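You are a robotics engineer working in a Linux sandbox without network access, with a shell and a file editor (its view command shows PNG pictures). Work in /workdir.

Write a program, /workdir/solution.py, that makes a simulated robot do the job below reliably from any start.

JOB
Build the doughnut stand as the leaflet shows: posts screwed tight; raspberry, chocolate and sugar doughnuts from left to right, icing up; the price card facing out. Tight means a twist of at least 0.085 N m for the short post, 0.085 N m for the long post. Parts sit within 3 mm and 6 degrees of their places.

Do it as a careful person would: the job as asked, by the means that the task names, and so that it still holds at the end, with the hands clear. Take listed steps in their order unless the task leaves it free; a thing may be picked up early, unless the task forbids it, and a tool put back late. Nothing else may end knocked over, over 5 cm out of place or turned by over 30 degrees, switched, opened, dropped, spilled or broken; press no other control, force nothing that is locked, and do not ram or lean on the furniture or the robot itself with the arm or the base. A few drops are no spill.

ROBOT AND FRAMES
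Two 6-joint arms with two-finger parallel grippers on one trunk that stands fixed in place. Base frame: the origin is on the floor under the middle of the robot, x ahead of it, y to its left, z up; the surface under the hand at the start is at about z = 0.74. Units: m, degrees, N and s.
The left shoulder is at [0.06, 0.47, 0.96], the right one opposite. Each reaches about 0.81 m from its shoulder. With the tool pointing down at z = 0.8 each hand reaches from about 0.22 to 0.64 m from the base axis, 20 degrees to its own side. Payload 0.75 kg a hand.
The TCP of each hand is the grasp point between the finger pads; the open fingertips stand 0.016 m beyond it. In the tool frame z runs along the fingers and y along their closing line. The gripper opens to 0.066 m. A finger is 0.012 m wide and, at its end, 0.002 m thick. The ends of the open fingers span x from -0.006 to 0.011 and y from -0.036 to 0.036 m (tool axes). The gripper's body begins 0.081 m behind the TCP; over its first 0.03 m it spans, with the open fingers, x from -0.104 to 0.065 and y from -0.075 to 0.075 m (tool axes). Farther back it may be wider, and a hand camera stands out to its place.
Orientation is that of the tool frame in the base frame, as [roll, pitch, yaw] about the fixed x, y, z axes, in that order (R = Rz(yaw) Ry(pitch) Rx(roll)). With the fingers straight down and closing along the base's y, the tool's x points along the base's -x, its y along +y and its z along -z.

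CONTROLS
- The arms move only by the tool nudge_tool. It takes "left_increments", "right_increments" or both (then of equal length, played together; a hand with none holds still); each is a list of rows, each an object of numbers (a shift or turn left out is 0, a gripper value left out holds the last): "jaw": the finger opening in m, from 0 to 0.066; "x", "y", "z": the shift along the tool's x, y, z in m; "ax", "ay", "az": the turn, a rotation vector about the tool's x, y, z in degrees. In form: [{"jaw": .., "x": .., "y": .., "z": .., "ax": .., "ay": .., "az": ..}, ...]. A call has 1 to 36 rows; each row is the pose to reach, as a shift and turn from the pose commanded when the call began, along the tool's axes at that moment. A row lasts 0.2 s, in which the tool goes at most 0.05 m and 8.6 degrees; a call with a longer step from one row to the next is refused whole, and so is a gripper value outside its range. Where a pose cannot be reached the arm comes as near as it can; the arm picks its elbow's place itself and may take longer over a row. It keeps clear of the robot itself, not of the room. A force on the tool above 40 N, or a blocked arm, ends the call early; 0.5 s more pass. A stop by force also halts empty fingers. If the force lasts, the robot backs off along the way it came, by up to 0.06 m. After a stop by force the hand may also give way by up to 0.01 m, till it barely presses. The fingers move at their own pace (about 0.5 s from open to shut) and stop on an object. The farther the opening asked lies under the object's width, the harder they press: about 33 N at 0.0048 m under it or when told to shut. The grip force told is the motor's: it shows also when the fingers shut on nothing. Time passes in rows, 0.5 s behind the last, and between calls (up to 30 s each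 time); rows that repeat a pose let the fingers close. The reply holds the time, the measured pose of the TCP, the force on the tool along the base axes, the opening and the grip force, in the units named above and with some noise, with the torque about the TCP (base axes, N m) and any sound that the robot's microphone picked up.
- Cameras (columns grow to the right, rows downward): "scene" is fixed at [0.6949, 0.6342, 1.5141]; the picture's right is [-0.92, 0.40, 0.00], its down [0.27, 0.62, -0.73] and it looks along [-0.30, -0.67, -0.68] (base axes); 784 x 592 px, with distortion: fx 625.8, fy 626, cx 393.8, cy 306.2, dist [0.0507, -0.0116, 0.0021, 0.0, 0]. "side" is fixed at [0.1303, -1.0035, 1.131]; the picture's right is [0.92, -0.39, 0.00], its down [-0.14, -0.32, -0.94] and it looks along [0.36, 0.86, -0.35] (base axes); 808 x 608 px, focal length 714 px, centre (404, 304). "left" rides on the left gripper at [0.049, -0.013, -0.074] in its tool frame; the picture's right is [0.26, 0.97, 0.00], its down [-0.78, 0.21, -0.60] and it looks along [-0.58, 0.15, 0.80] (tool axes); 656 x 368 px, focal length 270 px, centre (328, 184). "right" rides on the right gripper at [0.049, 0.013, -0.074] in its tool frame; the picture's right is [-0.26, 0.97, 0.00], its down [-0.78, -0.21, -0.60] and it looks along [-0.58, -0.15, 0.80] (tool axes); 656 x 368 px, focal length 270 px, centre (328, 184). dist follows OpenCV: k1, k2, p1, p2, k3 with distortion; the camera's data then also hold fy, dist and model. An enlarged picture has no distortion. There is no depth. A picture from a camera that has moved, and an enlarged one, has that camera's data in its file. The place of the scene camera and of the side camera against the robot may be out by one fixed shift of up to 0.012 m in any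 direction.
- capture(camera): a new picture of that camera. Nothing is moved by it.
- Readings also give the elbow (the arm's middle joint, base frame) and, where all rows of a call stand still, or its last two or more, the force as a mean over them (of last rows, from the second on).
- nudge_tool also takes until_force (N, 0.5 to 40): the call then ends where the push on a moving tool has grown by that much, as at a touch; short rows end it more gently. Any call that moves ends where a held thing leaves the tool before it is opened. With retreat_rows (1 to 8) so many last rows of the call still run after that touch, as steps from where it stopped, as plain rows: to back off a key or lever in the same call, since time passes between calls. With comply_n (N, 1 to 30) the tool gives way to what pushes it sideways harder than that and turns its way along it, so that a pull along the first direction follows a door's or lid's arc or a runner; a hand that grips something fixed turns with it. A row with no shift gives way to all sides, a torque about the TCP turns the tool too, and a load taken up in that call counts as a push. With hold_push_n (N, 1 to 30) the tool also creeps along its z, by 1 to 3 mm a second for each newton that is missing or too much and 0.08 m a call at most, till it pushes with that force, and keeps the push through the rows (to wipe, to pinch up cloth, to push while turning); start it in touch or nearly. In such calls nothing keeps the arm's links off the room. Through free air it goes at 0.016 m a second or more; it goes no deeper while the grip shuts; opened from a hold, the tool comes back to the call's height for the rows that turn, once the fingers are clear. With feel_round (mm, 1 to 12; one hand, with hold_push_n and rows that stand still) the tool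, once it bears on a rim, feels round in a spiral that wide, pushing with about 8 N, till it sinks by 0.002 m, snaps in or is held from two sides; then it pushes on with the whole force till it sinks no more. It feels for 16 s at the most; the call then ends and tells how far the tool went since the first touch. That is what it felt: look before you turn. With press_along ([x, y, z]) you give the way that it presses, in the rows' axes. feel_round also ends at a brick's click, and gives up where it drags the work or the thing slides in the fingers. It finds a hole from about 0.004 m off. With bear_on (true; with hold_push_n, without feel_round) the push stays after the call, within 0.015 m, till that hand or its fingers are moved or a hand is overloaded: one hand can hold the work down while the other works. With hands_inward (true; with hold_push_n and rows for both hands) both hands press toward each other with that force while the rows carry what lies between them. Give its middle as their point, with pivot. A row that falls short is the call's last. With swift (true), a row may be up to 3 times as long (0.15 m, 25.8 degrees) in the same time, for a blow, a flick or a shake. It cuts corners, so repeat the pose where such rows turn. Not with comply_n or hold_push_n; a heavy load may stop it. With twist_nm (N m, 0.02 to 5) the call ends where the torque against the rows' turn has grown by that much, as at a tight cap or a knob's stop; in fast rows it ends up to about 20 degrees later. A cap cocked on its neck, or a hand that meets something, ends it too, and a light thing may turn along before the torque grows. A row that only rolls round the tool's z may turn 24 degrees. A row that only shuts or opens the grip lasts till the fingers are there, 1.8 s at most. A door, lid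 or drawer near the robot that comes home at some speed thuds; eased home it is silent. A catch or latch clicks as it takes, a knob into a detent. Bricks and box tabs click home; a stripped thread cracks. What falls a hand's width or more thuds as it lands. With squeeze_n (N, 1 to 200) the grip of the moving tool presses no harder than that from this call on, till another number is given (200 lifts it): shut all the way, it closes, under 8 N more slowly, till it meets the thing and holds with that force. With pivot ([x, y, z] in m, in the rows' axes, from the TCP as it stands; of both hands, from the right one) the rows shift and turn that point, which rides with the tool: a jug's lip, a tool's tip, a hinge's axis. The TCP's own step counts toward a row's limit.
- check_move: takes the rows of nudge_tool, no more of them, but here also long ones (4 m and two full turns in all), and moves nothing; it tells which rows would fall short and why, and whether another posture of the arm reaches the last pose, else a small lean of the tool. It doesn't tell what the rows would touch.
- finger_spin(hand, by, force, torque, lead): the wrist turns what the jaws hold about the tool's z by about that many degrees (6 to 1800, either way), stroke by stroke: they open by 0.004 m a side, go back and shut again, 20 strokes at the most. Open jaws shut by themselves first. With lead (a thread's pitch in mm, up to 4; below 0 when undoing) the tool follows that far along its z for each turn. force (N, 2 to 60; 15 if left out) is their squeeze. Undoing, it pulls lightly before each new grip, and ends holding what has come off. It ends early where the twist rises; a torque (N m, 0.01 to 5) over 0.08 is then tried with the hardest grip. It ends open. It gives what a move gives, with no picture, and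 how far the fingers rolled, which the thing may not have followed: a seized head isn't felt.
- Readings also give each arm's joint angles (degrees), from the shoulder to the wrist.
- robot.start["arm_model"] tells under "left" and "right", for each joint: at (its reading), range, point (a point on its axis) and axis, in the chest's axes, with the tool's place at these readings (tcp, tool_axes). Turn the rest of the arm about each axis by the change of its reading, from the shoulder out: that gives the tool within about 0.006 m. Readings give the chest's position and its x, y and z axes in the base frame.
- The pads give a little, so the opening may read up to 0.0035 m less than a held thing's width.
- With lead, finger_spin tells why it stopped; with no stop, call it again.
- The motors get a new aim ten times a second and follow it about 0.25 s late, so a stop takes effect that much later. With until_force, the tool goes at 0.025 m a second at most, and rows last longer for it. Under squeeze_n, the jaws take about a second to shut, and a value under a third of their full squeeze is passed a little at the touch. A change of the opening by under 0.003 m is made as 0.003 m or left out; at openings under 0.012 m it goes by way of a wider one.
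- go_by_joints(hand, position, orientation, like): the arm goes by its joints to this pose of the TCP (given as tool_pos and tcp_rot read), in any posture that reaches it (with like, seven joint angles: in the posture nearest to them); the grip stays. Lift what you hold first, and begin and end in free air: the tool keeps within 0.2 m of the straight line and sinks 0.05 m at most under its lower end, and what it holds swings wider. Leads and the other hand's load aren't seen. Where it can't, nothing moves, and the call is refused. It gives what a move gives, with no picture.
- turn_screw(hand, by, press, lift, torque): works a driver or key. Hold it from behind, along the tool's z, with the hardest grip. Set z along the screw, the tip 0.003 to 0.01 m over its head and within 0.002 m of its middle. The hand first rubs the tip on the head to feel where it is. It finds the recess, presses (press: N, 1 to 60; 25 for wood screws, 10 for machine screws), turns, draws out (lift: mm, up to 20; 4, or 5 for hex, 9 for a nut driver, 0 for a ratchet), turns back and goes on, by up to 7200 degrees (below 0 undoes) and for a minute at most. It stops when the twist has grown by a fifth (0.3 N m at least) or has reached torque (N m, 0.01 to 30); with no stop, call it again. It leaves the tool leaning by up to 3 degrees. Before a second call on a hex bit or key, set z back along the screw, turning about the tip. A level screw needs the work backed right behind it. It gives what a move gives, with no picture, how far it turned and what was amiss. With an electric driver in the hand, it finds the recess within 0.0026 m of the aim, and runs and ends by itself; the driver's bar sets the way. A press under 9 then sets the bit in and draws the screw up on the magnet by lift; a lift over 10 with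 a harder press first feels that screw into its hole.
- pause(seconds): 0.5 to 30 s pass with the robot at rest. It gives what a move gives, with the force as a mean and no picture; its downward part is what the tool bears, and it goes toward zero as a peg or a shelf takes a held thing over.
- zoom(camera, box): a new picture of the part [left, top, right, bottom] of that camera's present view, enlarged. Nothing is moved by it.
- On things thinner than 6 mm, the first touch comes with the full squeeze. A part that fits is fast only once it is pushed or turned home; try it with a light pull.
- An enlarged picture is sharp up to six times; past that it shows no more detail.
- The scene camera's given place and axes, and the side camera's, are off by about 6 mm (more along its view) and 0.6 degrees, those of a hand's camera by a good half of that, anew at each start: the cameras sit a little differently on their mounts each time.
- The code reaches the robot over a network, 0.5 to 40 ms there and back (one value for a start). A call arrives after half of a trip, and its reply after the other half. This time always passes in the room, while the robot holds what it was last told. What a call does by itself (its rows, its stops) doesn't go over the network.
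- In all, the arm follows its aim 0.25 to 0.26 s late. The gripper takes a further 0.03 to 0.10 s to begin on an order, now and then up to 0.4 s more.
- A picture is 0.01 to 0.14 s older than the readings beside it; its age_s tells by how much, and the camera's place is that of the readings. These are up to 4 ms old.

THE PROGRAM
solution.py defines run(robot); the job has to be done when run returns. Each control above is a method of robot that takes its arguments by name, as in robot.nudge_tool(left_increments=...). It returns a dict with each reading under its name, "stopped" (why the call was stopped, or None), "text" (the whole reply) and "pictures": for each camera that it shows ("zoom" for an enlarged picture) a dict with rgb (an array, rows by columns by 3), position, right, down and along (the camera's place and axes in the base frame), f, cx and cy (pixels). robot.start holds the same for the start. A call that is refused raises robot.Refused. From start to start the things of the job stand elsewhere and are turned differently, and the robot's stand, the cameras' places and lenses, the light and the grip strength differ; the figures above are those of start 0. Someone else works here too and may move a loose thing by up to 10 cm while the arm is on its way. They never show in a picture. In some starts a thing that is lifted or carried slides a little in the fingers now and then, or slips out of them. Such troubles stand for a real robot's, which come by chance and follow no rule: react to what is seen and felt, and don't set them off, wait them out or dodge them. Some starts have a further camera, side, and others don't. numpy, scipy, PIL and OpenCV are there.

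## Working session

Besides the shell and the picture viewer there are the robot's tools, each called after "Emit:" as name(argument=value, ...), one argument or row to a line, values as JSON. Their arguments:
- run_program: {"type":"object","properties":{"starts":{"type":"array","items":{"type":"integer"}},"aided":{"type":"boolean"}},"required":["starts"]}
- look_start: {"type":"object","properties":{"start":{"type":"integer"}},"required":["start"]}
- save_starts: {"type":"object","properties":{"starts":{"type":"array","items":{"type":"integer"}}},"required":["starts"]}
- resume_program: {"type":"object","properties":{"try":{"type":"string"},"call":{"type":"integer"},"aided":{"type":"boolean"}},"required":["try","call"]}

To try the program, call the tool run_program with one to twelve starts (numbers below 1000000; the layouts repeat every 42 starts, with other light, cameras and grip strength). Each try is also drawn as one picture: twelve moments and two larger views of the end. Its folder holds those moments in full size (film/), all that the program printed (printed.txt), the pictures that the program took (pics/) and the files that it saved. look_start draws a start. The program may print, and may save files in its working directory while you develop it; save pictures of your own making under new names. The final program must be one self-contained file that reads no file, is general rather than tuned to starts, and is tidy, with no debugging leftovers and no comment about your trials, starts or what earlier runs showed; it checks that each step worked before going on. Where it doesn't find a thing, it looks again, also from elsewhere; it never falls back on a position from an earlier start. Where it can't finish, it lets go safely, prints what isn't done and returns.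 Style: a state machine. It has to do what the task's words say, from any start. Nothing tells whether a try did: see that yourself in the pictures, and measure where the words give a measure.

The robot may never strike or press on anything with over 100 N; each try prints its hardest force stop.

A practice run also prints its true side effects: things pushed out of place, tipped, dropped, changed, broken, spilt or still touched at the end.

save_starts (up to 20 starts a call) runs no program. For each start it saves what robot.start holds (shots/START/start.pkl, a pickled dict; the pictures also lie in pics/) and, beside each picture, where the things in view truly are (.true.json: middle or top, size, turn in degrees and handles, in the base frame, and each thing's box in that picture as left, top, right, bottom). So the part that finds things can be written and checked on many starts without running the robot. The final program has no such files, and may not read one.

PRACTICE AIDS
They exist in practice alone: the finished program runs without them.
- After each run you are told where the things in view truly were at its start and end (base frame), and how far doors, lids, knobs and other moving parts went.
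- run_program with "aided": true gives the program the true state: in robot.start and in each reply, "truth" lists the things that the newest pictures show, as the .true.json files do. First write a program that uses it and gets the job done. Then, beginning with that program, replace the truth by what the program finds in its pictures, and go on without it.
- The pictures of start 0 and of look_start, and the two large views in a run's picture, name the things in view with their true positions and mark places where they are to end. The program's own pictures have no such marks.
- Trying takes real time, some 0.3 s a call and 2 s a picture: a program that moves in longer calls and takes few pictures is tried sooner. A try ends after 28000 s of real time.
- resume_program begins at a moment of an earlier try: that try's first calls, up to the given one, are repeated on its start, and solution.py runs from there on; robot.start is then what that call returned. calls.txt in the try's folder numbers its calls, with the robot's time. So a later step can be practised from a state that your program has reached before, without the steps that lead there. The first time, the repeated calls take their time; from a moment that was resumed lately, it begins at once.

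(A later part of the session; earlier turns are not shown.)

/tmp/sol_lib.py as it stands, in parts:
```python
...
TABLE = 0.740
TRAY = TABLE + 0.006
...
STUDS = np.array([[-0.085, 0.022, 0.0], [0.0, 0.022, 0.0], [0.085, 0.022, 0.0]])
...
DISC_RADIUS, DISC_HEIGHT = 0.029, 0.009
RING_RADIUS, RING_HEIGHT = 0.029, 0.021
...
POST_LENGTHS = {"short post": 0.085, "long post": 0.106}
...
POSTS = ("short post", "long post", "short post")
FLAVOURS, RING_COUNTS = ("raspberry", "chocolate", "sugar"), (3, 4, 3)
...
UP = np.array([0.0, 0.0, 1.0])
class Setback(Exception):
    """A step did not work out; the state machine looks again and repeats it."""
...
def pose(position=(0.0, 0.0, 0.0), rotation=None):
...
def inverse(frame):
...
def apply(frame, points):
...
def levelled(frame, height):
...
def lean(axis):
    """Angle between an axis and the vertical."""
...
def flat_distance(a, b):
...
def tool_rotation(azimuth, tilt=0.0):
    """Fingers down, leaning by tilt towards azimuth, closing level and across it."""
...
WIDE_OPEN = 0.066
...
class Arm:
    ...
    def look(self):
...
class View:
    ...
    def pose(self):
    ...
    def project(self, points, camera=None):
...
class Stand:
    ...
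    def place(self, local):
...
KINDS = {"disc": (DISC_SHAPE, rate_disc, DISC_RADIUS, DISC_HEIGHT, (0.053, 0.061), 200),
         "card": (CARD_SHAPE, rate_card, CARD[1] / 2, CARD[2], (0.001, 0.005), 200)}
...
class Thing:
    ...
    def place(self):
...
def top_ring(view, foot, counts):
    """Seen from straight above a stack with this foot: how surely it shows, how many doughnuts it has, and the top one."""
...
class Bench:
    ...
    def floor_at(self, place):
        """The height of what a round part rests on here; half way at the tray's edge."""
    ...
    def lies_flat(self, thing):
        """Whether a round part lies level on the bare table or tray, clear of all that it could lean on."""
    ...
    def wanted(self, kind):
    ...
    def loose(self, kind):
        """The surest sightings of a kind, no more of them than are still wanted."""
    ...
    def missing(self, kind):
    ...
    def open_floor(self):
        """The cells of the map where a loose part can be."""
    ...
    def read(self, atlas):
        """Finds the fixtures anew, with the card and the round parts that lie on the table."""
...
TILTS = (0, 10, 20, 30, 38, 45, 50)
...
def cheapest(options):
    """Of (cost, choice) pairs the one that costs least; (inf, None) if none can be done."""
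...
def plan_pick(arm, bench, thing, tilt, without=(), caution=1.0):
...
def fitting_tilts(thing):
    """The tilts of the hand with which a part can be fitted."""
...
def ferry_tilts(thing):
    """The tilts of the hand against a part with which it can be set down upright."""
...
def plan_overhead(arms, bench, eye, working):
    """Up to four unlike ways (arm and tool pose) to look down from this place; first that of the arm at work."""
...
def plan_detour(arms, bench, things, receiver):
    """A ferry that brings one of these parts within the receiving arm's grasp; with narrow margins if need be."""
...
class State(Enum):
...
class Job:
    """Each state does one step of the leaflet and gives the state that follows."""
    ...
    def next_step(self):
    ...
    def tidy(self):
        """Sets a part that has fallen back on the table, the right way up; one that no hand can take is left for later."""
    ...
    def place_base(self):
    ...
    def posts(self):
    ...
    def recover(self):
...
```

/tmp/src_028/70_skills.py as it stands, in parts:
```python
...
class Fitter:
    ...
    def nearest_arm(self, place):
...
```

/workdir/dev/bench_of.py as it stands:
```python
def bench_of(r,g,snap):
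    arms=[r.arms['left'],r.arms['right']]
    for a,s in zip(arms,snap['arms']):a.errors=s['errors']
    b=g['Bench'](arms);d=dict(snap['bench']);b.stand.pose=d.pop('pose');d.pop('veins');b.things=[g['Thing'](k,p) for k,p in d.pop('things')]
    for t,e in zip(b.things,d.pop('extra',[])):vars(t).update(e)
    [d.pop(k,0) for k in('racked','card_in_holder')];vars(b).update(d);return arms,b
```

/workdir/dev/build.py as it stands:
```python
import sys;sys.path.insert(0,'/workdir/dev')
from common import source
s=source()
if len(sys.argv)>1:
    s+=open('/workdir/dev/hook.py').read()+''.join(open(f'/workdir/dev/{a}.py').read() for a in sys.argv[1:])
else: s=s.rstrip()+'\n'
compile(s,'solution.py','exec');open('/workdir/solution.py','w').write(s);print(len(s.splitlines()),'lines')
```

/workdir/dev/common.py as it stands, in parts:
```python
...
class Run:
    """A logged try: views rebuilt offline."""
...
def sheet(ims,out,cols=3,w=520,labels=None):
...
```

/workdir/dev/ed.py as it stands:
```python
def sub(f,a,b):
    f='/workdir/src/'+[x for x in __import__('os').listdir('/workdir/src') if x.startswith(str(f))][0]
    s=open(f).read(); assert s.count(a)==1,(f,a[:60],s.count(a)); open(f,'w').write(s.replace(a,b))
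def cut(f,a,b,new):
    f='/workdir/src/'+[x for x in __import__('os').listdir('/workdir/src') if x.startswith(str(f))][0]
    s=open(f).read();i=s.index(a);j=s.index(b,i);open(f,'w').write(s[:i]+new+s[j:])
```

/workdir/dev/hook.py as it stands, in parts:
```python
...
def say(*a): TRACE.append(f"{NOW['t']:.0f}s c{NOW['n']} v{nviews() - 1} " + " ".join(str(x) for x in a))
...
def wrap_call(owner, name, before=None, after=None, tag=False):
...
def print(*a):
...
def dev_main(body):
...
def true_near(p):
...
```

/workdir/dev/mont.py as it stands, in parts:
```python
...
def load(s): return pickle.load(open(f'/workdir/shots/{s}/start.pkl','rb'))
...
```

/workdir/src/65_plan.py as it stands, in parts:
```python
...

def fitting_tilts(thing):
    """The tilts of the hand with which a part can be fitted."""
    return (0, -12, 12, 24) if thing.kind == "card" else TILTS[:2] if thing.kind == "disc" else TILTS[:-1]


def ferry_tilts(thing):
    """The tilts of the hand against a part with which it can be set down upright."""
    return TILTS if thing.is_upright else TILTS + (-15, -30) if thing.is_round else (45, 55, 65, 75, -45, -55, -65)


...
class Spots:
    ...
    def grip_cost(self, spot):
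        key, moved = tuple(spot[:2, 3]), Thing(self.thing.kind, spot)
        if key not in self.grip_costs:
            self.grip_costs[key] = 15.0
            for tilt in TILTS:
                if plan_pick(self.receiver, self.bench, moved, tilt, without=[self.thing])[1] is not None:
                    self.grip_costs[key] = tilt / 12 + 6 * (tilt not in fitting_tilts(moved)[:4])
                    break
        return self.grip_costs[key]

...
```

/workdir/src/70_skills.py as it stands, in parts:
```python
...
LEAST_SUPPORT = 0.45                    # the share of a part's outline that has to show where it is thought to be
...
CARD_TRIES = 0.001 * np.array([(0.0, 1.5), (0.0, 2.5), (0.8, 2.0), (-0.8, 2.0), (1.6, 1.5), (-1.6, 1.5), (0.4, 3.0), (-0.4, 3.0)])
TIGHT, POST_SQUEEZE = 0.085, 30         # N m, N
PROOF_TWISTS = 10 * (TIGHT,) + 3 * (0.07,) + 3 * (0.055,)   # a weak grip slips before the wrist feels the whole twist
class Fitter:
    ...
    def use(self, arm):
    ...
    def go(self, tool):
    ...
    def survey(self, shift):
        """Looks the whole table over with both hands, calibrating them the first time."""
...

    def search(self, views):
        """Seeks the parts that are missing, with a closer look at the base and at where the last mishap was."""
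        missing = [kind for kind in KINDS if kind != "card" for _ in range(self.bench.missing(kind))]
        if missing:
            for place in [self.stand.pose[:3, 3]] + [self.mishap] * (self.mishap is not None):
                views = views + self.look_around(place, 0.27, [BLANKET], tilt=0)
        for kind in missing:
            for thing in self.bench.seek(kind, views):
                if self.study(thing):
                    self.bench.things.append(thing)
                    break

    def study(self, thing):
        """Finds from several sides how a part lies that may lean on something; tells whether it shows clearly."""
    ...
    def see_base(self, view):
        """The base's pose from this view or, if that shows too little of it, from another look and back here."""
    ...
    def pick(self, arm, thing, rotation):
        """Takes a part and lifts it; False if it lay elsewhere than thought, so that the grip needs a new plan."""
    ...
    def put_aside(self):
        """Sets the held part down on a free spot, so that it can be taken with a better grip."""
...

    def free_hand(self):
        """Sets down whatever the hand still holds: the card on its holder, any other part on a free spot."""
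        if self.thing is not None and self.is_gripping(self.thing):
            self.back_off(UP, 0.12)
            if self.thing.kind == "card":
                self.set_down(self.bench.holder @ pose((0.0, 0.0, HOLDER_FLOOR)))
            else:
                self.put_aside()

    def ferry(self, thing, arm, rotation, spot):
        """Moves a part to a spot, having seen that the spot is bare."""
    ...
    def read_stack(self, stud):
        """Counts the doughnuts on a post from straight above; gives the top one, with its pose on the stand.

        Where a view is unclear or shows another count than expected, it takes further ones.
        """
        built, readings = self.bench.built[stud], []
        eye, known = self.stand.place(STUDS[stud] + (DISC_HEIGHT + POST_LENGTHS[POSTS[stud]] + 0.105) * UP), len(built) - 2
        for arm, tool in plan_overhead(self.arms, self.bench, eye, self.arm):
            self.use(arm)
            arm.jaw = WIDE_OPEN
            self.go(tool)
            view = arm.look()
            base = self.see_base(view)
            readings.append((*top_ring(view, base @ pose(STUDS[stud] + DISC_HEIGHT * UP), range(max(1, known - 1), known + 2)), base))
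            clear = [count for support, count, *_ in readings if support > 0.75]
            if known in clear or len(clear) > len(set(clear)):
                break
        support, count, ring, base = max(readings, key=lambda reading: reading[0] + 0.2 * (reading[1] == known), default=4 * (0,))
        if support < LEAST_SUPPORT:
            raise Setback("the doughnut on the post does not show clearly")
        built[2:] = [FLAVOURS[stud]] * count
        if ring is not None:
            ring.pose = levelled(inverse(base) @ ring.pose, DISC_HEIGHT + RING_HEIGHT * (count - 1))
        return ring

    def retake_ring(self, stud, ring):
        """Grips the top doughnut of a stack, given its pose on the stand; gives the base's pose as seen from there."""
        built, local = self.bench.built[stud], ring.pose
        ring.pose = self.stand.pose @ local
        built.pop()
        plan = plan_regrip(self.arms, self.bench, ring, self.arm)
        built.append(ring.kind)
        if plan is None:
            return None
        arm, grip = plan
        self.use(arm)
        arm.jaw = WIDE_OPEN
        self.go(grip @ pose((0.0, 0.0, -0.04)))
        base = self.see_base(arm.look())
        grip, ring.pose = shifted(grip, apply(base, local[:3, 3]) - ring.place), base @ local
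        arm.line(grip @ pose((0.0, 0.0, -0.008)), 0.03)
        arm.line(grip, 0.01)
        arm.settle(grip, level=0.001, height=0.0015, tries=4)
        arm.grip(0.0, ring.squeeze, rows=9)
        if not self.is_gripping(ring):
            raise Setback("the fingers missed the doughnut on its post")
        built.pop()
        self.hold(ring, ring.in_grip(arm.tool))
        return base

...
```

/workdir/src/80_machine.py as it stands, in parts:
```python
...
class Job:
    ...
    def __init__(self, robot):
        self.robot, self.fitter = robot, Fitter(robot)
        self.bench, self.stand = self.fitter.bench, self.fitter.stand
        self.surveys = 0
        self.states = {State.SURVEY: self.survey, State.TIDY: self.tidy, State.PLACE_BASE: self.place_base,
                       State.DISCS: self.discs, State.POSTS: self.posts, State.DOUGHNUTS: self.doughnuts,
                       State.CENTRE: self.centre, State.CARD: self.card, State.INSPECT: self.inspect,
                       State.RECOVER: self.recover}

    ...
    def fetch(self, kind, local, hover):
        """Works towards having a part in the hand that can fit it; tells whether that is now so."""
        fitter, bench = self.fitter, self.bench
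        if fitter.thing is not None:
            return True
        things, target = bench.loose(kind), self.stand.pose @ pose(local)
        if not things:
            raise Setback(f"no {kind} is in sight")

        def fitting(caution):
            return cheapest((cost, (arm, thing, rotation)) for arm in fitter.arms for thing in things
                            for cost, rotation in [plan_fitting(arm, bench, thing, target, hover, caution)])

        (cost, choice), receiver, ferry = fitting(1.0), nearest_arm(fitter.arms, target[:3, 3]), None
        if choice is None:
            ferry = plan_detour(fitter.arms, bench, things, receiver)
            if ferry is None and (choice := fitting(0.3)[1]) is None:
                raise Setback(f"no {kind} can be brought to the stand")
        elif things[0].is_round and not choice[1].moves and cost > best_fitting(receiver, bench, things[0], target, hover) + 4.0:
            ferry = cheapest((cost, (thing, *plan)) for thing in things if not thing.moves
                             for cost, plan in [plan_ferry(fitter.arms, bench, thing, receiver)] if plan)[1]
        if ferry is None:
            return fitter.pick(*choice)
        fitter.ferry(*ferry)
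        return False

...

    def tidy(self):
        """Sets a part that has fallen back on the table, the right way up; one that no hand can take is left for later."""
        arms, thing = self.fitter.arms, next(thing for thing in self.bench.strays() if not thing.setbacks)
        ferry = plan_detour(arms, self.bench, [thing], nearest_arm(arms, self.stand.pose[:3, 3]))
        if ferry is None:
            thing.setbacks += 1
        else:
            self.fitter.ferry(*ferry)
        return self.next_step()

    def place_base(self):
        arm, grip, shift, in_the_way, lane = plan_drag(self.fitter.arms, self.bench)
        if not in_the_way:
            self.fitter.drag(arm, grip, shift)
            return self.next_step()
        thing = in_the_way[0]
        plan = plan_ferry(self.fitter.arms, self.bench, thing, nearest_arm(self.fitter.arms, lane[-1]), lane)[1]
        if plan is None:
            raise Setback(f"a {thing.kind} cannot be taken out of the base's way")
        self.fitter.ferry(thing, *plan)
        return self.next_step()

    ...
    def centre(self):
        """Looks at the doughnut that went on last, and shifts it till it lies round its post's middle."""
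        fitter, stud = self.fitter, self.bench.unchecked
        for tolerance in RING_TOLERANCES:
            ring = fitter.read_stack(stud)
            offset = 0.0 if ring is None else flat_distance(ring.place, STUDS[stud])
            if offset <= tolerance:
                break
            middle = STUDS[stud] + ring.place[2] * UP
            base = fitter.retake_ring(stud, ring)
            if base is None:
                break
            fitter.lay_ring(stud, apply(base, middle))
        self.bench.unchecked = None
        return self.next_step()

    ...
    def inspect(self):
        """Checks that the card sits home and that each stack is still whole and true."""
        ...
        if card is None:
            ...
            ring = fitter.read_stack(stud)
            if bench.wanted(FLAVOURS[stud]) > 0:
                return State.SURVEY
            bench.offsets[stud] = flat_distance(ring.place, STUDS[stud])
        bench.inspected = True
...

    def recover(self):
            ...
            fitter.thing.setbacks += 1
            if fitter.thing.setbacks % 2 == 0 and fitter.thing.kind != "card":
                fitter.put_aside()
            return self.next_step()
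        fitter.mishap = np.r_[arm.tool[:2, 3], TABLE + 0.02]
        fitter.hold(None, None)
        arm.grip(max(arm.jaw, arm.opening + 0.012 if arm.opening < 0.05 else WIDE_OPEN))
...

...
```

```bash
cd /workdir/dev && python3 - <<'E'
s=open('e.py').read()
s=s[:s.index('sub(80,"        fitter.mishap = np.r_')]
s+=r"""
cut(60,"    def strays(","    def open_floor(",'''    def parts(self):
        return [thing for kind in KINDS for thing in self.loose(kind)]

    def strays(self):
        '''+'\"\"\"'+'''The parts that lie awry or icing down, or on top of something.'''+'\"\"\"'+'''
        return [thing for thing in self.parts() if thing.kind != "card"
                and (thing.kind == OVERTURNED or not thing.is_upright or thing.place[2] > TRAY + 0.01)]

    def adopt(self, thing):
        '''+'\"\"\"'+'''Takes note of a part that has been found; False if it is known already or none of its kind is missing.'''+'\"\"\"'+'''
        known = self.parts()
        if not self.missing(thing.kind) or any(np.linalg.norm(other.middle - thing.middle) < 0.012 for other in known):
            return False
        self.things = [thing] + [other for other in self.things if other in known or flat_distance(other.place, thing.place) > 0.04]
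        return True

''')
"""
open('e.py','w').write(s)
E
python3 e.py && cat > e.py <<'E'
from ed import *
sub(60,"for thing in (thing for other in KINDS for thing in self.loose(other)):","for thing in self.parts():")
cut(70,"        for thing in [thing for kind in KINDS for thing in bench.loose(kind) if thing.is_round]:","    def search(",'''        for thing in bench.parts():
            doubtful = thing.kind == OVERTURNED or any(flat_distance(thing.place, place) < 0.07 for place in self.mishaps)
            if thing.is_round and (doubtful or not bench.lies_flat(thing)) and not self.study(thing) and doubtful:
                bench.things.remove(thing)
        self.search(views)

''')
sub(70,'''"""Seeks the parts that are missing, with a closer look at the base and at where the last mishap was."""''','''"""Seeks the parts that are missing, with a closer look at the base, at where the last mishaps were, and at the posts."""''')
sub(70,'''                if self.study(thing) and self.bench.adopt(thing):
                    break
''','''                if self.study(thing) and self.bench.adopt(thing):
                    break
        for stud in range(3) if self.bench.missing(OVERTURNED) and all(self.bench.twists) else ():
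            self.read_stack(stud)

    def note_mishap(self):
        self.mishaps = self.mishaps[-1:] + [np.r_[apply(self.arm.tool, 0.02 * UP)[:2], TABLE + 0.02]]
''')
sub(80,"        fitter.mishap = np.r_[arm.tool[:2, 3], TABLE + 0.02]\n","        fitter.note_mishap()\n")
cut(70,"        Where a view is unclear or shows another count","    def retake_ring(",'''        Where a view is unclear or shows something else than expected, it takes further ones.
        """
        built, readings = self.bench.built[stud], []
        eye, known = self.stand.place(STUDS[stud] + (DISC_HEIGHT + POST_LENGTHS[POSTS[stud]] + 0.105) * UP), len(built) - 2
        expected = known, FLAVOURS[stud] if known else None
        for arm, tool in plan_overhead(self.arms, self.bench, eye, self.arm):
            self.use(arm)
            arm.jaw = WIDE_OPEN
            self.go(tool)
            view = arm.look()
            base = self.see_base(view)
            support, count, ring = top_ring(view, base @ pose(STUDS[stud] + DISC_HEIGHT * UP), range(max(1, known - 1), known + 2))
            if ring is not None:
                ring.pose = levelled(inverse(base) @ ring.pose, DISC_HEIGHT + RING_HEIGHT * (count - 1))
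            readings.append((support, (count, ring and ring.kind), ring))
            clear = [seen for support, seen, _ in readings if support > 0.75]
            if expected in clear or len(clear) > len(set(clear)):
                break
        support, seen, ring = max(readings, key=lambda reading: reading[0] + 0.2 * (reading[1] == expected), default=(0.0, None, None))
        if support < LEAST_SUPPORT:
            raise Setback("the doughnut on the post does not show clearly")
        built[2:] = [FLAVOURS[stud]] * seen[0]
        if seen != expected:
            self.bench.unchecked = stud
        return ring

''')
sub(70,'''    def free_hand(self):''','''    def tip_over(self):
        """Swings a doughnut that was taken at a slant past the upright, and lets it tip on to its other side."""
        self.held = inverse(pose(TIPPING_HEIGHT * UP, tool_rotation(0, TIPPING_TILT)))
        self.put_aside()
        self.note_mishap()

    def free_hand(self):''')
sub(70,"TIGHT, POST_SQUEEZE =","TIPPING_TILT, TIPPING_HEIGHT = -55, 0.056\nTIGHT, POST_SQUEEZE =")
cut(65,"def fitting_tilts(","def ferry_tilts(",'''def fitting_tilts(thing):
    """The tilts of the hand with which a part can be fitted, or turned over."""
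    return {"card": (0, -12, 12, 24), "disc": TILTS[:2], OVERTURNED: TILTS[-1:]}.get(thing.kind, TILTS[:-1])


''')
sub(65,'''            for tilt in TILTS:
                if plan_pick(self.receiver''','''            for tilt in dict.fromkeys(fitting_tilts(moved) + TILTS):
                if plan_pick(self.receiver''')
cut(80,"    def tidy(self):","    def place_base(",'''    def tidy(self):
        """Sets a part that has fallen back on the table, the right way up; one that no hand can take is left for later."""
        fitter, thing = self.fitter, next(thing for thing in self.bench.strays() if not thing.setbacks)
        grip = cheapest((cost, (arm, thing, rotation)) for arm in fitter.arms if thing.kind == OVERTURNED
                        for cost, rotation in [plan_pick(arm, self.bench, thing, *fitting_tilts(thing))])[1]
        if grip is not None:
            if fitter.pick(*grip):
                fitter.tip_over()
                return State.SURVEY
        elif ferry := plan_detour(fitter.arms, self.bench, [thing], nearest_arm(fitter.arms, self.stand.pose[:3, 3])):
            fitter.ferry(*ferry)
        else:
            thing.setbacks += 1
        return self.next_step()

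''')
sub(80,'''            offset = 0.0 if ring is None else flat_distance(ring.place, STUDS[stud])
            if offset <= tolerance:
                break
            middle = STUDS[stud] + ring.place[2] * UP
            base = fitter.retake_ring(stud, ring)
            if base is None:
''','''            if ring is None or ring.kind == FLAVOURS[stud] and flat_distance(ring.place, STUDS[stud]) <= tolerance:
                break
            middle = STUDS[stud] + ring.place[2] * UP
            base = fitter.retake_ring(stud, ring)
            if ring.kind != FLAVOURS[stud]:
                raise Setback(f"a wrong doughnut has got on to the {FLAVOURS[stud]} post")
            if base is None:
''')
sub(80,'''            if bench.wanted(FLAVOURS[stud]) > 0:
                return State.SURVEY
''','''            if bench.unchecked is not None:
                return State.SURVEY
''')
sub(80,'''            return fitter.pick(*choice)
''','''            self.due = choice[1]
            return fitter.pick(*choice)
''')
sub(80,'''        self.surveys = 0
''','''        self.surveys = 0
        self.due = None     # the part that was last taken in order to be fitted
''')
sub(80,'''            if fitter.thing.setbacks % 2 == 0 and fitter.thing.kind != "card":''','''            if fitter.thing is not self.due or fitter.thing.setbacks % 2 == 0 and fitter.thing.kind != "card":''')
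E
python3 e.py && sed -n '/    def survey(self, shift)/,/    def calibrate/p' ../src/70_skills.py && cat > x_flip.py <<'E'

# ================= dev: turns doughnuts over on purpose
def flip_test(robot):
    job = Job(robot); f, b = job.fitter, job.bench
    job.survey(); job.next_step = lambda: State.DONE
    for kind in ("sugar", "raspberry", "chocolate"):
        try:
            c, grip = cheapest((c, (a, t, r)) for a in f.arms for t in b.loose(kind) for c, r in [plan_pick(a, b, t, 50)])
            say("FLIP", kind, c)
            if grip and f.pick(*grip):
                f.tip_over(); job.survey()
                for _ in range(4):
                    s = [t for t in b.strays() if not t.setbacks]
                    say("STRAYS", [(t.kind, t.place * 1e3) for t in s])
                    if not s: break
                    if job.tidy() is State.SURVEY: job.survey()
        except Setback as e:
            print("Setback", e); job.recover(); job.survey()
wrap_call(Fitter, "tip_over", tag=True, after=lambda r, f: say("tipped", f.arm.hand, f.arm.q, true_near(f.mishaps[-1])))
run = dev_main(flip_test)
E
cd .. && python3 dev/build.py x_flip
```

```text
    def survey(self, shift):
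        """Looks the whole table over with both hands, calibrating them the first time."""
        views = []
        for arm in self.arms:
            self.use(arm)
            if arm.jaw < 0.06:
                self.park(arm)
                arm.grip(WIDE_OPEN)
            for x, y in SURVEY_SPOTS:
                views += self.look_at((x + shift[0], -arm.side * y + shift[1], TABLE), 0.38, [BLANKET])
            if arm not in self.stand.tips:
                views += self.calibrate(views)
        atlas, bench = Atlas(views), self.bench
        if bench.holder is not None:
            self.find_base(self.stand.pose, atlas)
        bench.read(atlas)
        if not all(bench.twists):
            for place in [bench.rack[:3, 3]] + [self.stand.place(STUDS[1])] * all(bench.built):
                views += self.look_around(place + 0.06 * UP, 0.24, [BLANKET], tilt=20)
            bench.read_posts(Atlas(views))
        if bench.unchecked is not None:
            self.read_stack(bench.unchecked)
        for thing in bench.parts():
            doubtful = thing.kind == OVERTURNED or any(flat_distance(thing.place, place) < 0.07 for place in self.mishaps)
            if thing.is_round and (doubtful or not bench.lies_flat(thing)) and not self.study(thing) and doubtful:
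                bench.things.remove(thing)
        self.search(views)

    def search(self, views):
        """Seeks the parts that are missing, with a closer look at the base, at where the last mishaps were, and at the posts."""
        missing = [kind for kind in ("disc", *POST_LENGTHS, OVERTURNED) for _ in range(self.bench.missing(kind))]
        for place in [self.stand.pose[:3, 3], *self.mishaps] if missing else ():
            views = views + self.look_around(place, 0.27, [BLANKET], tilt=0)
        for kind in missing:
            for thing in self.bench.seek(kind, views):
                if self.study(thing) and self.bench.adopt(thing):
                    break
        for stud in range(3) if self.bench.missing(OVERTURNED) and all(self.bench.twists) else ():
            self.read_stack(stud)

    def note_mishap(self):
        self.mishaps = self.mishaps[-1:] + [np.r_[apply(self.arm.tool, 0.02 * UP)[:2], TABLE + 0.02]]

    def study(self, thing):
        """Finds from several sides how a part lies that may lean on something; tells whether it shows clearly."""
        views = self.look_around(thing.middle, 0.2)
        found, support = thing.fit_fallen(views)
        if support < LEAST_SUPPORT:
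            return False
        floor = self.bench.floor_at(found[:3, 3])
        thing.pose = levelled(found, floor) if lean(found[:3, 2]) < 3.0 and abs(found[2, 3] - floor) < 0.005 else found
        if thing.is_ring:
            thing.kind = flavour_of(*top_colours(views, found))
        return True

    def calibrate(self, views):
2817 lines
```

Emit:
run_program(
  starts=[3,9],
  aided=true,
)

```text
start 3: the program ran to its end; ended at 1179 s after 653 calls; force stops 0; side effects: none; picture: runs/040_start3/film.png
truly, at the start (base frame, m): marble stand base middle [0.462, -0.06, 0.762], turned -5.0 degrees; price card middle [0.321, 0.309, 0.775], turned -97.0 degrees; slate disc middle [0.391, 0.082, 0.744], turned 168.0 degrees; mini raspberry doughnut middle [0.367, -0.352, 0.756], turned 106.0 degrees; mini raspberry doughnut middle [0.572, -0.29, 0.756], turned -23.0 degrees; mini raspberry doughnut middle [0.278, -0.484, 0.756], turned -121.0 degrees; slate disc middle [0.289, 0.122, 0.744], turned 51.0 degrees; mini chocolate doughnut middle [0.286, -0.375, 0.756], turned -53.0 degrees; mini chocolate doughnut middle [0.444, -0.229, 0.756], turned 179.0 degrees; mini chocolate doughnut middle [0.472, -0.411, 0.756], turned 81.0 degrees; mini chocolate doughnut middle [0.344, -0.27, 0.756], turned 148.0 degrees; slate disc middle [0.555, 0.082, 0.744], turned -172.0 degrees; mini sugar doughnut middle [0.391, -0.434, 0.756], turned -145.0 degrees; mini sugar doughnut middle [0.554, -0.387, 0.756], turned -78.0 degrees; mini sugar doughnut middle [0.449, -0.329, 0.756], turned -11.0 degrees; short post middle [0.49, 0.319, 0.79], turned -93.0 degrees
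truly, at the end (base frame, m): marble stand base middle [0.462, -0.06, 0.762], turned -5.0 degrees; price card middle [0.321, 0.309, 0.775], turned -97.0 degrees; slate disc middle [0.391, 0.082, 0.744], turned 168.0 degrees; mini raspberry doughnut middle [0.287, -0.613, 0.75], turned 87.0 degrees; mini raspberry doughnut middle [0.572, -0.29, 0.756], turned -23.0 degrees; mini raspberry doughnut middle [0.278, -0.484, 0.756], turned -121.0 degrees; slate disc middle [0.289, 0.122, 0.744], turned 51.0 degrees; mini chocolate doughnut middle [0.286, -0.375, 0.756], turned -53.0 degrees; mini chocolate doughnut middle [0.444, -0.229, 0.756], turned 179.0 degrees; mini chocolate doughnut middle [0.472, -0.411, 0.756], turned 81.0 degrees; mini chocolate doughnut middle [0.265, -0.181, 0.75], turned -7.0 degrees; slate disc middle [0.555, 0.082, 0.744], turned -172.0 degrees; mini sugar doughnut middle [0.421, -0.529, 0.75], turned -6.0 degrees; mini sugar doughnut middle [0.554, -0.387, 0.756], turned -78.0 degrees; mini sugar doughnut middle [0.449, -0.329, 0.756], turned -11.0 degrees; short post middle [0.49, 0.319, 0.79], turned -93.0 degrees
502s Setback
calls 653 t 1178.9 views 277 cpu 78 MB 533

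start 9: the program ran to its end; ended at 622 s after 336 calls; force stops 0; side effects: none; picture: runs/040_start9/film.png
truly, at the start (base frame, m): marble stand base middle [0.459, 0.009, 0.762], turned 33.0 degrees; price card middle [0.436, 0.243, 0.775], turned -90.0 degrees; slate disc middle [0.525, 0.476, 0.744], turned 17.0 degrees; mini raspberry doughnut middle [0.398, -0.294, 0.756], turned 94.0 degrees; mini raspberry doughnut middle [0.594, -0.285, 0.756], turned -161.0 degrees; mini raspberry doughnut middle [0.296, -0.439, 0.754], turned 3.0 degrees; slate disc middle [0.34, 0.243, 0.744], turned -82.0 degrees; mini chocolate doughnut middle [0.313, -0.299, 0.756], turned -65.0 degrees; mini chocolate doughnut middle [0.477, -0.204, 0.756], turned 2.0 degrees; mini chocolate doughnut middle [0.488, -0.373, 0.756], turned 69.0 degrees; mini chocolate doughnut middle [0.392, -0.209, 0.756], turned 136.0 degrees; slate disc middle [0.455, 0.359, 0.744], turned -167.0 degrees; mini sugar doughnut middle [0.403, -0.379, 0.756], turned -157.0 degrees; mini sugar doughnut middle [0.66, -0.433, 0.75], turned -47.0 degrees; mini sugar doughnut middle [0.482, -0.288, 0.756], turned -23.0 degrees; short post middle [0.545, 0.324, 0.79], turned -90.0 degrees
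truly, at the end (base frame, m): marble stand base middle [0.459, 0.009, 0.762], turned 33.0 degrees; price card middle [0.436, 0.243, 0.775], turned -90.0 degrees; slate disc middle [0.525, 0.476, 0.744], turned 17.0 degrees; mini raspberry doughnut middle [0.398, -0.294, 0.756], turned 94.0 degrees; mini raspberry doughnut middle [0.282, 0.151, 0.75], turned 161.0 degrees; mini raspberry doughnut middle [0.296, -0.439, 0.754], turned 3.0 degrees; slate disc middle [0.34, 0.243, 0.744], turned -82.0 degrees; mini chocolate doughnut middle [0.313, -0.299, 0.756], turned -65.0 degrees; mini chocolate doughnut middle [0.477, -0.204, 0.756], turned 2.0 degrees; mini chocolate doughnut middle [0.488, -0.373, 0.756], turned 69.0 degrees; mini chocolate doughnut middle [0.392, -0.209, 0.756], turned 136.0 degrees; slate disc middle [0.455, 0.359, 0.744], turned -167.0 degrees; mini sugar doughnut middle [0.344, 0.108, 0.75], turned -76.0 degrees; mini sugar doughnut middle [0.66, -0.433, 0.75], turned -47.0 degrees; mini sugar doughnut middle [0.482, -0.288, 0.756], turned -23.0 degrees; short post middle [0.545, 0.324, 0.79], turned -90.0 degrees
calls 336 t 621.6 views 137 cpu 37 MB 482
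```

```bash
cd /workdir && for s in 3 9; do echo "--- $s"; grep "FLIP\|STRAYS\|tipped\|PRINT\|  at \|study\|seek\|STOP\|pick \|set_down\|SOUND" runs/040_start$s/trace.txt | sed -e "s/'size[^]]*\],//; s/'foot_top_z[^]]*\]//; s/'name': //; s/'centre'://; s/array//g; s/mini //; s/ doughnut//g" | cut -c1-170 | head -60; done
```

```text
--- 3
178s c86 v37 study True raspberry [ 278.2 -485.   757. ] lean 8 to 93 {'raspberry',  [0.278, -0.484, 0.756],  'yaw': -121.0, 'tilt': 0, }
188s c92 v40 study True raspberry [ 573.5 -292.7  754. ] lean 8 to 16 {'raspberry',  [0.572, -0.29, 0.756],  'yaw': -23.0, 'tilt': 14, }
188s c92 v40 FLIP sugar 2.2303129425467523
188s c92 v40 pick right sugar [ 392. -432.  746.] tilt 50 az 90
206s c103 v43 set_down [ 412. -516.  740.]
219s c109 v43 tipped right [-25.9  47.4  80.9  29.8  99.8  26.5] {'sugar',  [0.421, -0.529, 0.75],  'yaw': -6.0, 'tilt': 180, }
305s c163 v68 study True raspberry [ 573.3 -292.5  753.9] lean 8 to 17 {'raspberry',  [0.572, -0.29, 0.756],  'yaw': -23.0, 'tilt': 14, }
309s c165 v69 study True raspberry [ 278.  -485.3  757.1] lean 8 to 85 {'raspberry',  [0.278, -0.484, 0.756],  'yaw': -121.0, 'tilt': 0, }
319s c171 v72 study True sugar [ 420.2 -530.1  748.6] lean 4 to 109 {'sugar',  [0.421, -0.529, 0.75],  'yaw': -6.0, 'tilt': 180, }
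344s c183 v78 seek overturned [([ 284. , -376. ,  752.5]), ([ 288. , -380. ,  764.5]), ([ 288. , -384. ,  778.5])]
354s c187 v80 study True chocolate [ 285.2 -377.2  758.7] lean 3 to -79 {'chocolate',  [0.286, -0.375, 0.756],  'yaw': -53.0, 'tilt': 0, }
354s c187 v80 STRAYS []
354s c187 v80 FLIP raspberry 2.9041249402095195
354s c187 v80 pick right raspberry [ 368. -352.  746.] tilt 50 az 110
370s c196 v83 set_down [ 324. -600.  740.]
382s c202 v83 tipped right [-24.2  45.4  84.6  -1.  104.4  -3. ] {'raspberry',  [0.345, -0.61, 0.75],  'yaw': 155.0, 'tilt': 180, }
460s c252 v106 study True raspberry [ 278.1 -485.2  757.2] lean 8 to 85 {'raspberry',  [0.278, -0.484, 0.756],  'yaw': -121.0, 'tilt': 0, }
470s c258 v109 study True raspberry [ 573.6 -292.7  753.6] lean 7 to 20 {'raspberry',  [0.572, -0.29, 0.756],  'yaw': -23.0, 'tilt': 14, }
482s c264 v112 study True sugar [ 420.1 -530.   748.7] lean 4 to 107 {'sugar',  [0.421, -0.529, 0.75],  'yaw': -6.0, 'tilt': 180, }
494s c270 v115 study True overturned [ 345.1 -611.2  746.1] lean 13 to 138 {'raspberry',  [0.345, -0.61, 0.75],  'yaw': 155.0, 'tilt': 180, }
494s c270 v115 STRAYS [('overturned', ([ 346.8, -612.7,  735.9]))]
500s c272 v116 pick right overturned [ 346.8 -612.7  735.9] tilt 0 az -30
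502s c274 v117 PRINT Setback a overturned is not where it was
502s c274 v117    at measure < pick < ferry < tidy < flip_test
592s c331 v142 study True raspberry [ 573.2 -292.7  754.5] lean 8 to 19 {'raspberry',  [0.572, -0.29, 0.756],  'yaw': -23.0, 'tilt': 14, }
596s c333 v143 study True raspberry [ 278.1 -485.2  757.1] lean 8 to 93 {'raspberry',  [0.278, -0.484, 0.756],  'yaw': -121.0, 'tilt': 0, }
602s c337 v145 study True overturned [ 268.1 -591.8  746.7] lean 14 to 118 {'raspberry',  [0.268, -0.591, 0.75],  'yaw': 154.0, 'tilt': 180, }
643s c356 v154 seek disc [([296. , 104. , 758.5]), ([536. ,  60. , 772.5]), ([300. ,  96. , 772.5])]
660s c363 v157 study True disc [289.7 120.1 744.5] lean 0 to 0 {'slate disc',  [0.289, 0.122, 0.744],  'yaw': 51.0, 'tilt': 0, }
660s c363 v157 FLIP chocolate 1.647792130657507
660s c363 v157 pick right chocolate [ 348. -272.  746.] tilt 50 az -70
681s c373 v160 set_down [ 292. -200.  740.]
693s c379 v160 tipped right [ 66.3  48.2  79.5 -25.8 101.1 -26.6] {'chocolate',  [0.285, -0.173, 0.75],  'yaw': 66.0, 'tilt': 180, }
780s c433 v185 study True raspberry [ 573.3 -292.6  754. ] lean 7 to 19 {'raspberry',  [0.572, -0.29, 0.756],  'yaw': -23.0, 'tilt': 14, }
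784s c435 v186 study True raspberry [ 277.9 -485.1  757.7] lean 7 to 81 {'raspberry',  [0.278, -0.484, 0.756],  'yaw': -121.0, 'tilt': 0, }
790s c439 v188 study True overturned [ 267.9 -592.2  746.1] lean 14 to 120 {'raspberry',  [0.268, -0.591, 0.75],  'yaw': 154.0, 'tilt': 180, }
808s c446 v191 study True overturned [ 285.2 -176.5  749.8] lean 7 to -118 {'chocolate',  [0.285, -0.173, 0.75],  'yaw': 66.0, 'tilt': 180, }
808s c446 v191 STRAYS [('overturned', ([ 269.3, -594.4,  736. ])), ('overturned', ([ 285.8, -175.3,  739.3]))]
815s c448 v192 pick right overturned [ 269.3 -594.4  736. ] tilt 0 az -30
826s c457 v195 set_down [ 300. -620.  740.]
834s c463 v195 STRAYS [('overturned', ([ 299.5, -619.9,  740. ])), ('overturned', ([ 285.8, -175.3,  739.3]))]
834s c463 v195 pick right overturned [ 299.5 -619.9  740. ] tilt 50 az 80
848s c472 v198 set_down [ 268. -604.  740.]
863s c478 v198 tipped right [-32.   39.3  98.2   0.4  97.5  -1.4] {'raspberry',  [0.287, -0.613, 0.75],  'yaw': 87.0, 'tilt': 0, }
941s c528 v221 study True raspberry [ 278.3 -485.4  757.7] lean 8 to 88 {'raspberry',  [0.278, -0.484, 0.756],  'yaw': -121.0, 'tilt': 0, }
951s c534 v224 study True raspberry [ 573.6 -292.6  753.9] lean 7 to 18 {'raspberry',  [0.572, -0.29, 0.756],  'yaw': -23.0, 'tilt': 14, }
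964s c540 v227 study True raspberry [ 286.3 -613.6  750.5] lean 0 to 0 {'raspberry',  [0.287, -0.613, 0.75],  'yaw': 87.0, 'tilt': 0, }
981s c547 v230 study True overturned [ 285.3 -176.5  749.4] lean 7 to -114 {'chocolate',  [0.285, -0.173, 0.75],  'yaw': 66.0, 'tilt': 180, }
981s c547 v230 STRAYS [('overturned', ([ 285.8, -175.3,  739. ]))]
981s c547 v230 pick right overturned [ 285.8 -175.3  739. ] tilt 50 az 160
997s c556 v233 set_down [ 260. -208.  740.]
1011s c562 v233 tipped right [ 62.3  49.3  77.  -12.7 106.8 -14.8] {'chocolate',  [0.265, -0.181, 0.75],  'yaw': -7.0, 'tilt': 0, }
1097s c616 v258 study True raspberry [ 286.6 -613.5  750.5] lean 0 to 0 {'raspberry',  [0.287, -0.613, 0.75],  'yaw': 87.0, 'tilt': 0, }
1110s c622 v261 study True raspberry [ 573.7 -292.7  753.5] lean 7 to 17 {'raspberry',  [0.572, -0.29, 0.756],  'yaw': -23.0, 'tilt': 14, }
1114s c624 v262 study True raspberry [ 278.1 -485.1  756.8] lean 8 to 91 {'raspberry',  [0.278, -0.484, 0.756],  'yaw': -121.0, 'tilt': 0, }
1124s c628 v264 study True chocolate [ 265.2 -182.6  750.5] lean 0 to 0 {'chocolate',  [0.265, -0.181, 0.75],  'yaw': -7.0, 'tilt': 0, }
1165s c647 v273 seek overturned [([ 288. , -376. ,  752.5]), ([ 288. , -376. ,  764.5]), ([ 288. , -380. ,  778.5])]
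1179s c653 v276 study True chocolate [ 286.3 -376.7  756.5] lean 0 to 0 {'chocolate',  [0.286, -0.375, 0.756],  'yaw': -53.0, 'tilt': 0, }
1179s c653 v276 STRAYS []
--- 9
182s c89 v39 study True raspberry [ 307.7 -439.2  755. ] lean 13 to -119 {'raspberry',  [0.296, -0.439, 0.754],  'yaw': 3.0, 'tilt': 10, }
182s c89 v39 FLIP sugar 2.0513519916163996
182s c89 v39 pick right sugar [ 412. -376.  746.] tilt 50 az 90
198s c98 v42 set_down [368. 128. 740.]
213s c104 v42 tipped right [ 70.4  48.4  79.6 -84.9  27.2 -75. ] {'sugar',  [0.344, 0.108, 0.75],  'yaw': -76.0, 'tilt': 180, }
304s c159 v67 study True raspberry [ 308.1 -439.4  754.3] lean 12 to -125 {'raspberry',  [0.296, -0.439, 0.754],  'yaw': 3.0, 'tilt': 10, }
318s c166 v70 study True sugar [349.6 110.6 750.5] lean 0 to 0 {'sugar',  [0.344, 0.108, 0.75],  'yaw': -76.0, 'tilt': 180, }
318s c166 v70 STRAYS []
318s c166 v70 FLIP raspberry 1.9620641057994188
318s c166 v70 pick right raspberry [ 604. -280.  746.] tilt 50 az 70
340s c179 v73 set_down [284. -92. 740.]
352s c185 v73 tipped right [37.  50.  76.1 45.  93.6 43.3] {'raspberry',  [0.302, -0.101, 0.75],  'yaw': 30.0, 'tilt': 180, }
439s c239 v98 study True raspberry [ 307.7 -439.2  754.9] lean 11 to -117 {'raspberry',  [0.296, -0.439, 0.754],  'yaw': 3.0, 'tilt': 10, }
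454s c246 v101 study True sugar [349.7 110.8 750.5] lean 0 to 0 {'sugar',  [0.344, 0.108, 0.75],  'yaw': -76.0, 'tilt': 180, }
471s c253 v104 study True overturned [309.7 -98.8 750.5] lean 0 to 0 {'raspberry',  [0.302, -0.101, 0.75],  'yaw': 30.0, 'tilt': 180, }
471s c253 v104 STRAYS [('overturned', ([309.7, -98.8, 740. ]))]
471s c253 v104 pick right overturned [309.7 -98.8 740. ] tilt 50 az 100
489s c264 v107 set_down [284. 176. 740.]
505s c271 v107 tipped right [63.  49.3 77.6 86.9 24.5 78.4] {'raspberry',  [0.282, 0.151, 0.75],  'yaw': 161.0, 'tilt': 0, }
596s c326 v132 study True raspberry [ 307.8 -439.2  754.7] lean 12 to -119 {'raspberry',  [0.296, -0.439, 0.754],  'yaw': 3.0, 'tilt': 10, }
611s c333 v135 study True raspberry [286.1 153.6 750.5] lean 0 to 0 {'raspberry',  [0.282, 0.151, 0.75],  'yaw': 161.0, 'tilt': 0, }
611s c333 v135 STRAYS []
611s c333 v135 FLIP chocolate 1.6759630511180181
611s c333 v135 pick right chocolate [ 500. -372.  746.] tilt 50 az 110
```

```bash
cd /workdir/dev && python3 - <<'E'
from t52 import *
r=Run('040_start3',globals());r2=Run('040_start9',globals())
def crop(r,i,p,h=0.042):
    v=r.view(i);c=v.project(np.array([p]))[0];s=h*v.focal/np.linalg.norm(v.pose[:3,3]-p)
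    return cv2.getRectSubPix(v.rgb,(int(2*s),int(2*s)),(float(c[0]),float(c[1])))
ims=[crop(r,i,np.array([.392,-.432,.757])) for i in(41,42)]+[crop(r,i,np.array([.42,-.53,.751])) for i in(70,72)]
ims+=[crop(r2,i,np.array([.412,-.376,.757])) for i in(40,41)]+[crop(r2,i,np.array([.3496,.1106,.751])) for i in(68,70)]
sheet(ims,'a.png',8,190,['up','up','flip','flip']*2)
E
python3 -c "
from PIL import Image
im=Image.open('/workdir/start0/pics/000_scene.png');print(im.size)"
```

```text
(784, 592)
```

View /workdir/out/a.png

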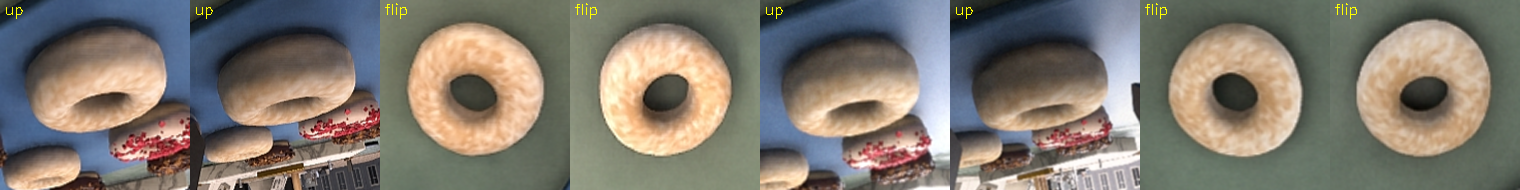

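```bash
cd /workdir/dev && cat > e.py <<'E'
from ed import *
cut(70,"        floor = self.bench.floor_at(found[:3, 3])\n        thing.pose = levelled(found, floor) if","        if thing.is_ring:\n            thing.kind",'''        middle = apply(found, thing.height / 2 * UP)
        thing.pose = pose(np.r_[middle[:2], self.bench.floor_at(middle)])
        is_free = lean(found[:3, 2]) < 3.0 or thing.is_round and self.bench.lies_flat(thing)
        if not is_free or abs(middle[2] - thing.middle[2]) > 0.005:
            thing.pose = found
''')
E
python3 e.py; cat > judge.py <<'E'
import pickle,sys,glob,re,numpy as np
for path in sorted(sum((glob.glob(f'/workdir/runs/{a}*') for a in sys.argv[1:]),[])):
    try:L=pickle.load(open(path+'/log.pkl','rb'))
    except Exception:print(path,'no log');continue
    T=open(path+'/trace.txt').read()
    truths=[e['truth'] for e in L if e['kind']=='call' and e['truth']]
    k=len(truths);calls=[e for e in L if e['kind']=='call']
    last=[e['truth'] for e in calls[-60:] if e['truth']][::-1]
    def find(name,p,tol=0.012):
        for t in last:
            c=[x for x in t if name in x['name'] and np.linalg.norm(np.array(x['centre'])-p)<tol]
            if c:return c[0]
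    base=next((x for t in last for x in t if 'base' in x['name']),None);out=[]
    if base:
        a=np.radians(base['yaw']);R=np.array([[np.cos(a),-np.sin(a)],[np.sin(a),np.cos(a)]])
        for x,fl,n in((-.085,'rasp',3),(0,'choc',4),(.085,'sugar',3)):
            p=np.array(base['centre'][:2])+R@(x,.022);d=find('disc',np.r_[p,.772]);po=find('post',np.r_[p,.819 if n==3 else .830])
            refs=[p]+[o['centre'][:2] for o in(d,po) if o];p=np.mean(refs,0)
            rs=[find(fl,np.r_[p,.787+.021*i],0.009) for i in range(n)]
            out.append(fl+' '+' '.join('--' if r is None else '%.1f%s'%(1e3*np.linalg.norm(r['centre'][:2]-p),'(t%d)'%r['tilt'] if r.get('tilt',0)>3 else '') for r in rs)+(' post %.0f'%(po['centre'][2]*1e3) if po else ''))
        p=np.array(base['centre'][:2])+R@(0,-.048);c=find('card',np.r_[p,.791])
        out.append('card '+('--' if c is None else '%.1f z%.0f yaw %.0f t%s'%(1e3*np.linalg.norm(c['centre'][:2]-p),c['centre'][2]*1e3,(c['yaw']-base['yaw']+180)%360-180,c.get('tilt'))))
    tw=[e for e in L if e['kind']=='note' and e['what']=='end']
    print(path.split('/')[-1],'OK ' if 'stand is built' in T else 'BAD','sb',T.count('PRINT Setback'),'|',' | '.join(out),'| tw',tw and tw[0]['twists'],'t',calls[-1]['reply'].get('t'))
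E
python3 judge.py 039; cd ..; python3 dev/build.py none
```

```text
039_start13 OK  sb 4 | rasp 2.3 1.3 0.7 | choc 1.2 0.2 0.2 1.4 | sugar 0.6 1.6 0.4 post 819 | card 0.8 z791 yaw 0 t0 | tw [0.085, 0.085, 0.085] t 1945.5
039_start14 OK  sb 8 | rasp 0.9(t180) 0.3 0.9 | choc 0.8 0.8 0.8 0.8 | sugar 1.9 0.4 2.1 post 819 | card 1.0 z791 yaw 0 t0 | tw [0.085, 0.085, 0.085] t 2618.9
039_start20 BAD sb 11 | rasp 1.2 1.2 1.2 post 819 | choc 2.1 1.1 1.1 2.1 | sugar 1.7 1.4 0.5 | card 1.4 z791 yaw 0 t0 | tw [0.085, 0.085, 0.085] t 2973.9
039_start27 BAD sb 11 | rasp 1.6 1.2 3.3 post 819 | choc 2.7 1.1 2.5 -- | sugar -- -- -- | card -- | tw [0.085, 0.085, 0.085] t 2526.6
039_start28 OK  sb 4 | rasp 1.0 1.3 0.3 post 819 | choc 1.2 1.8 1.3 0.7 | sugar 0.6 0.6 1.0 | card 0.6 z791 yaw 0 t0 | tw [0.085, 0.085, 0.085] t 2074.0
039_start30 BAD sb 11 | rasp 1.3 0.9 0.6 post 819 | choc 1.3 0.8 1.5 0.4 | sugar 2.2 0.3 0.3 | card -- | tw [0.085, 0.085, 0.085] t 2188.5
039_start31 OK  sb 5 | rasp 0.9 1.4 0.2 post 819 | choc 1.1 0.5 0.5 0.5 | sugar 1.3 0.4 0.4 | card 1.0 z791 yaw 0 t0 | tw [0.085, 0.085, 0.085] t 2230.4
039_start5 OK  sb 4 | rasp 0.7 1.2 2.2 post 819 | choc 0.5 1.0 1.9 1.2 | sugar 1.4 0.9 0.8 | card 1.1 z791 yaw 0 t1 | tw [0.085, 0.085, 0.085] t 2182.1
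2801 lines
```

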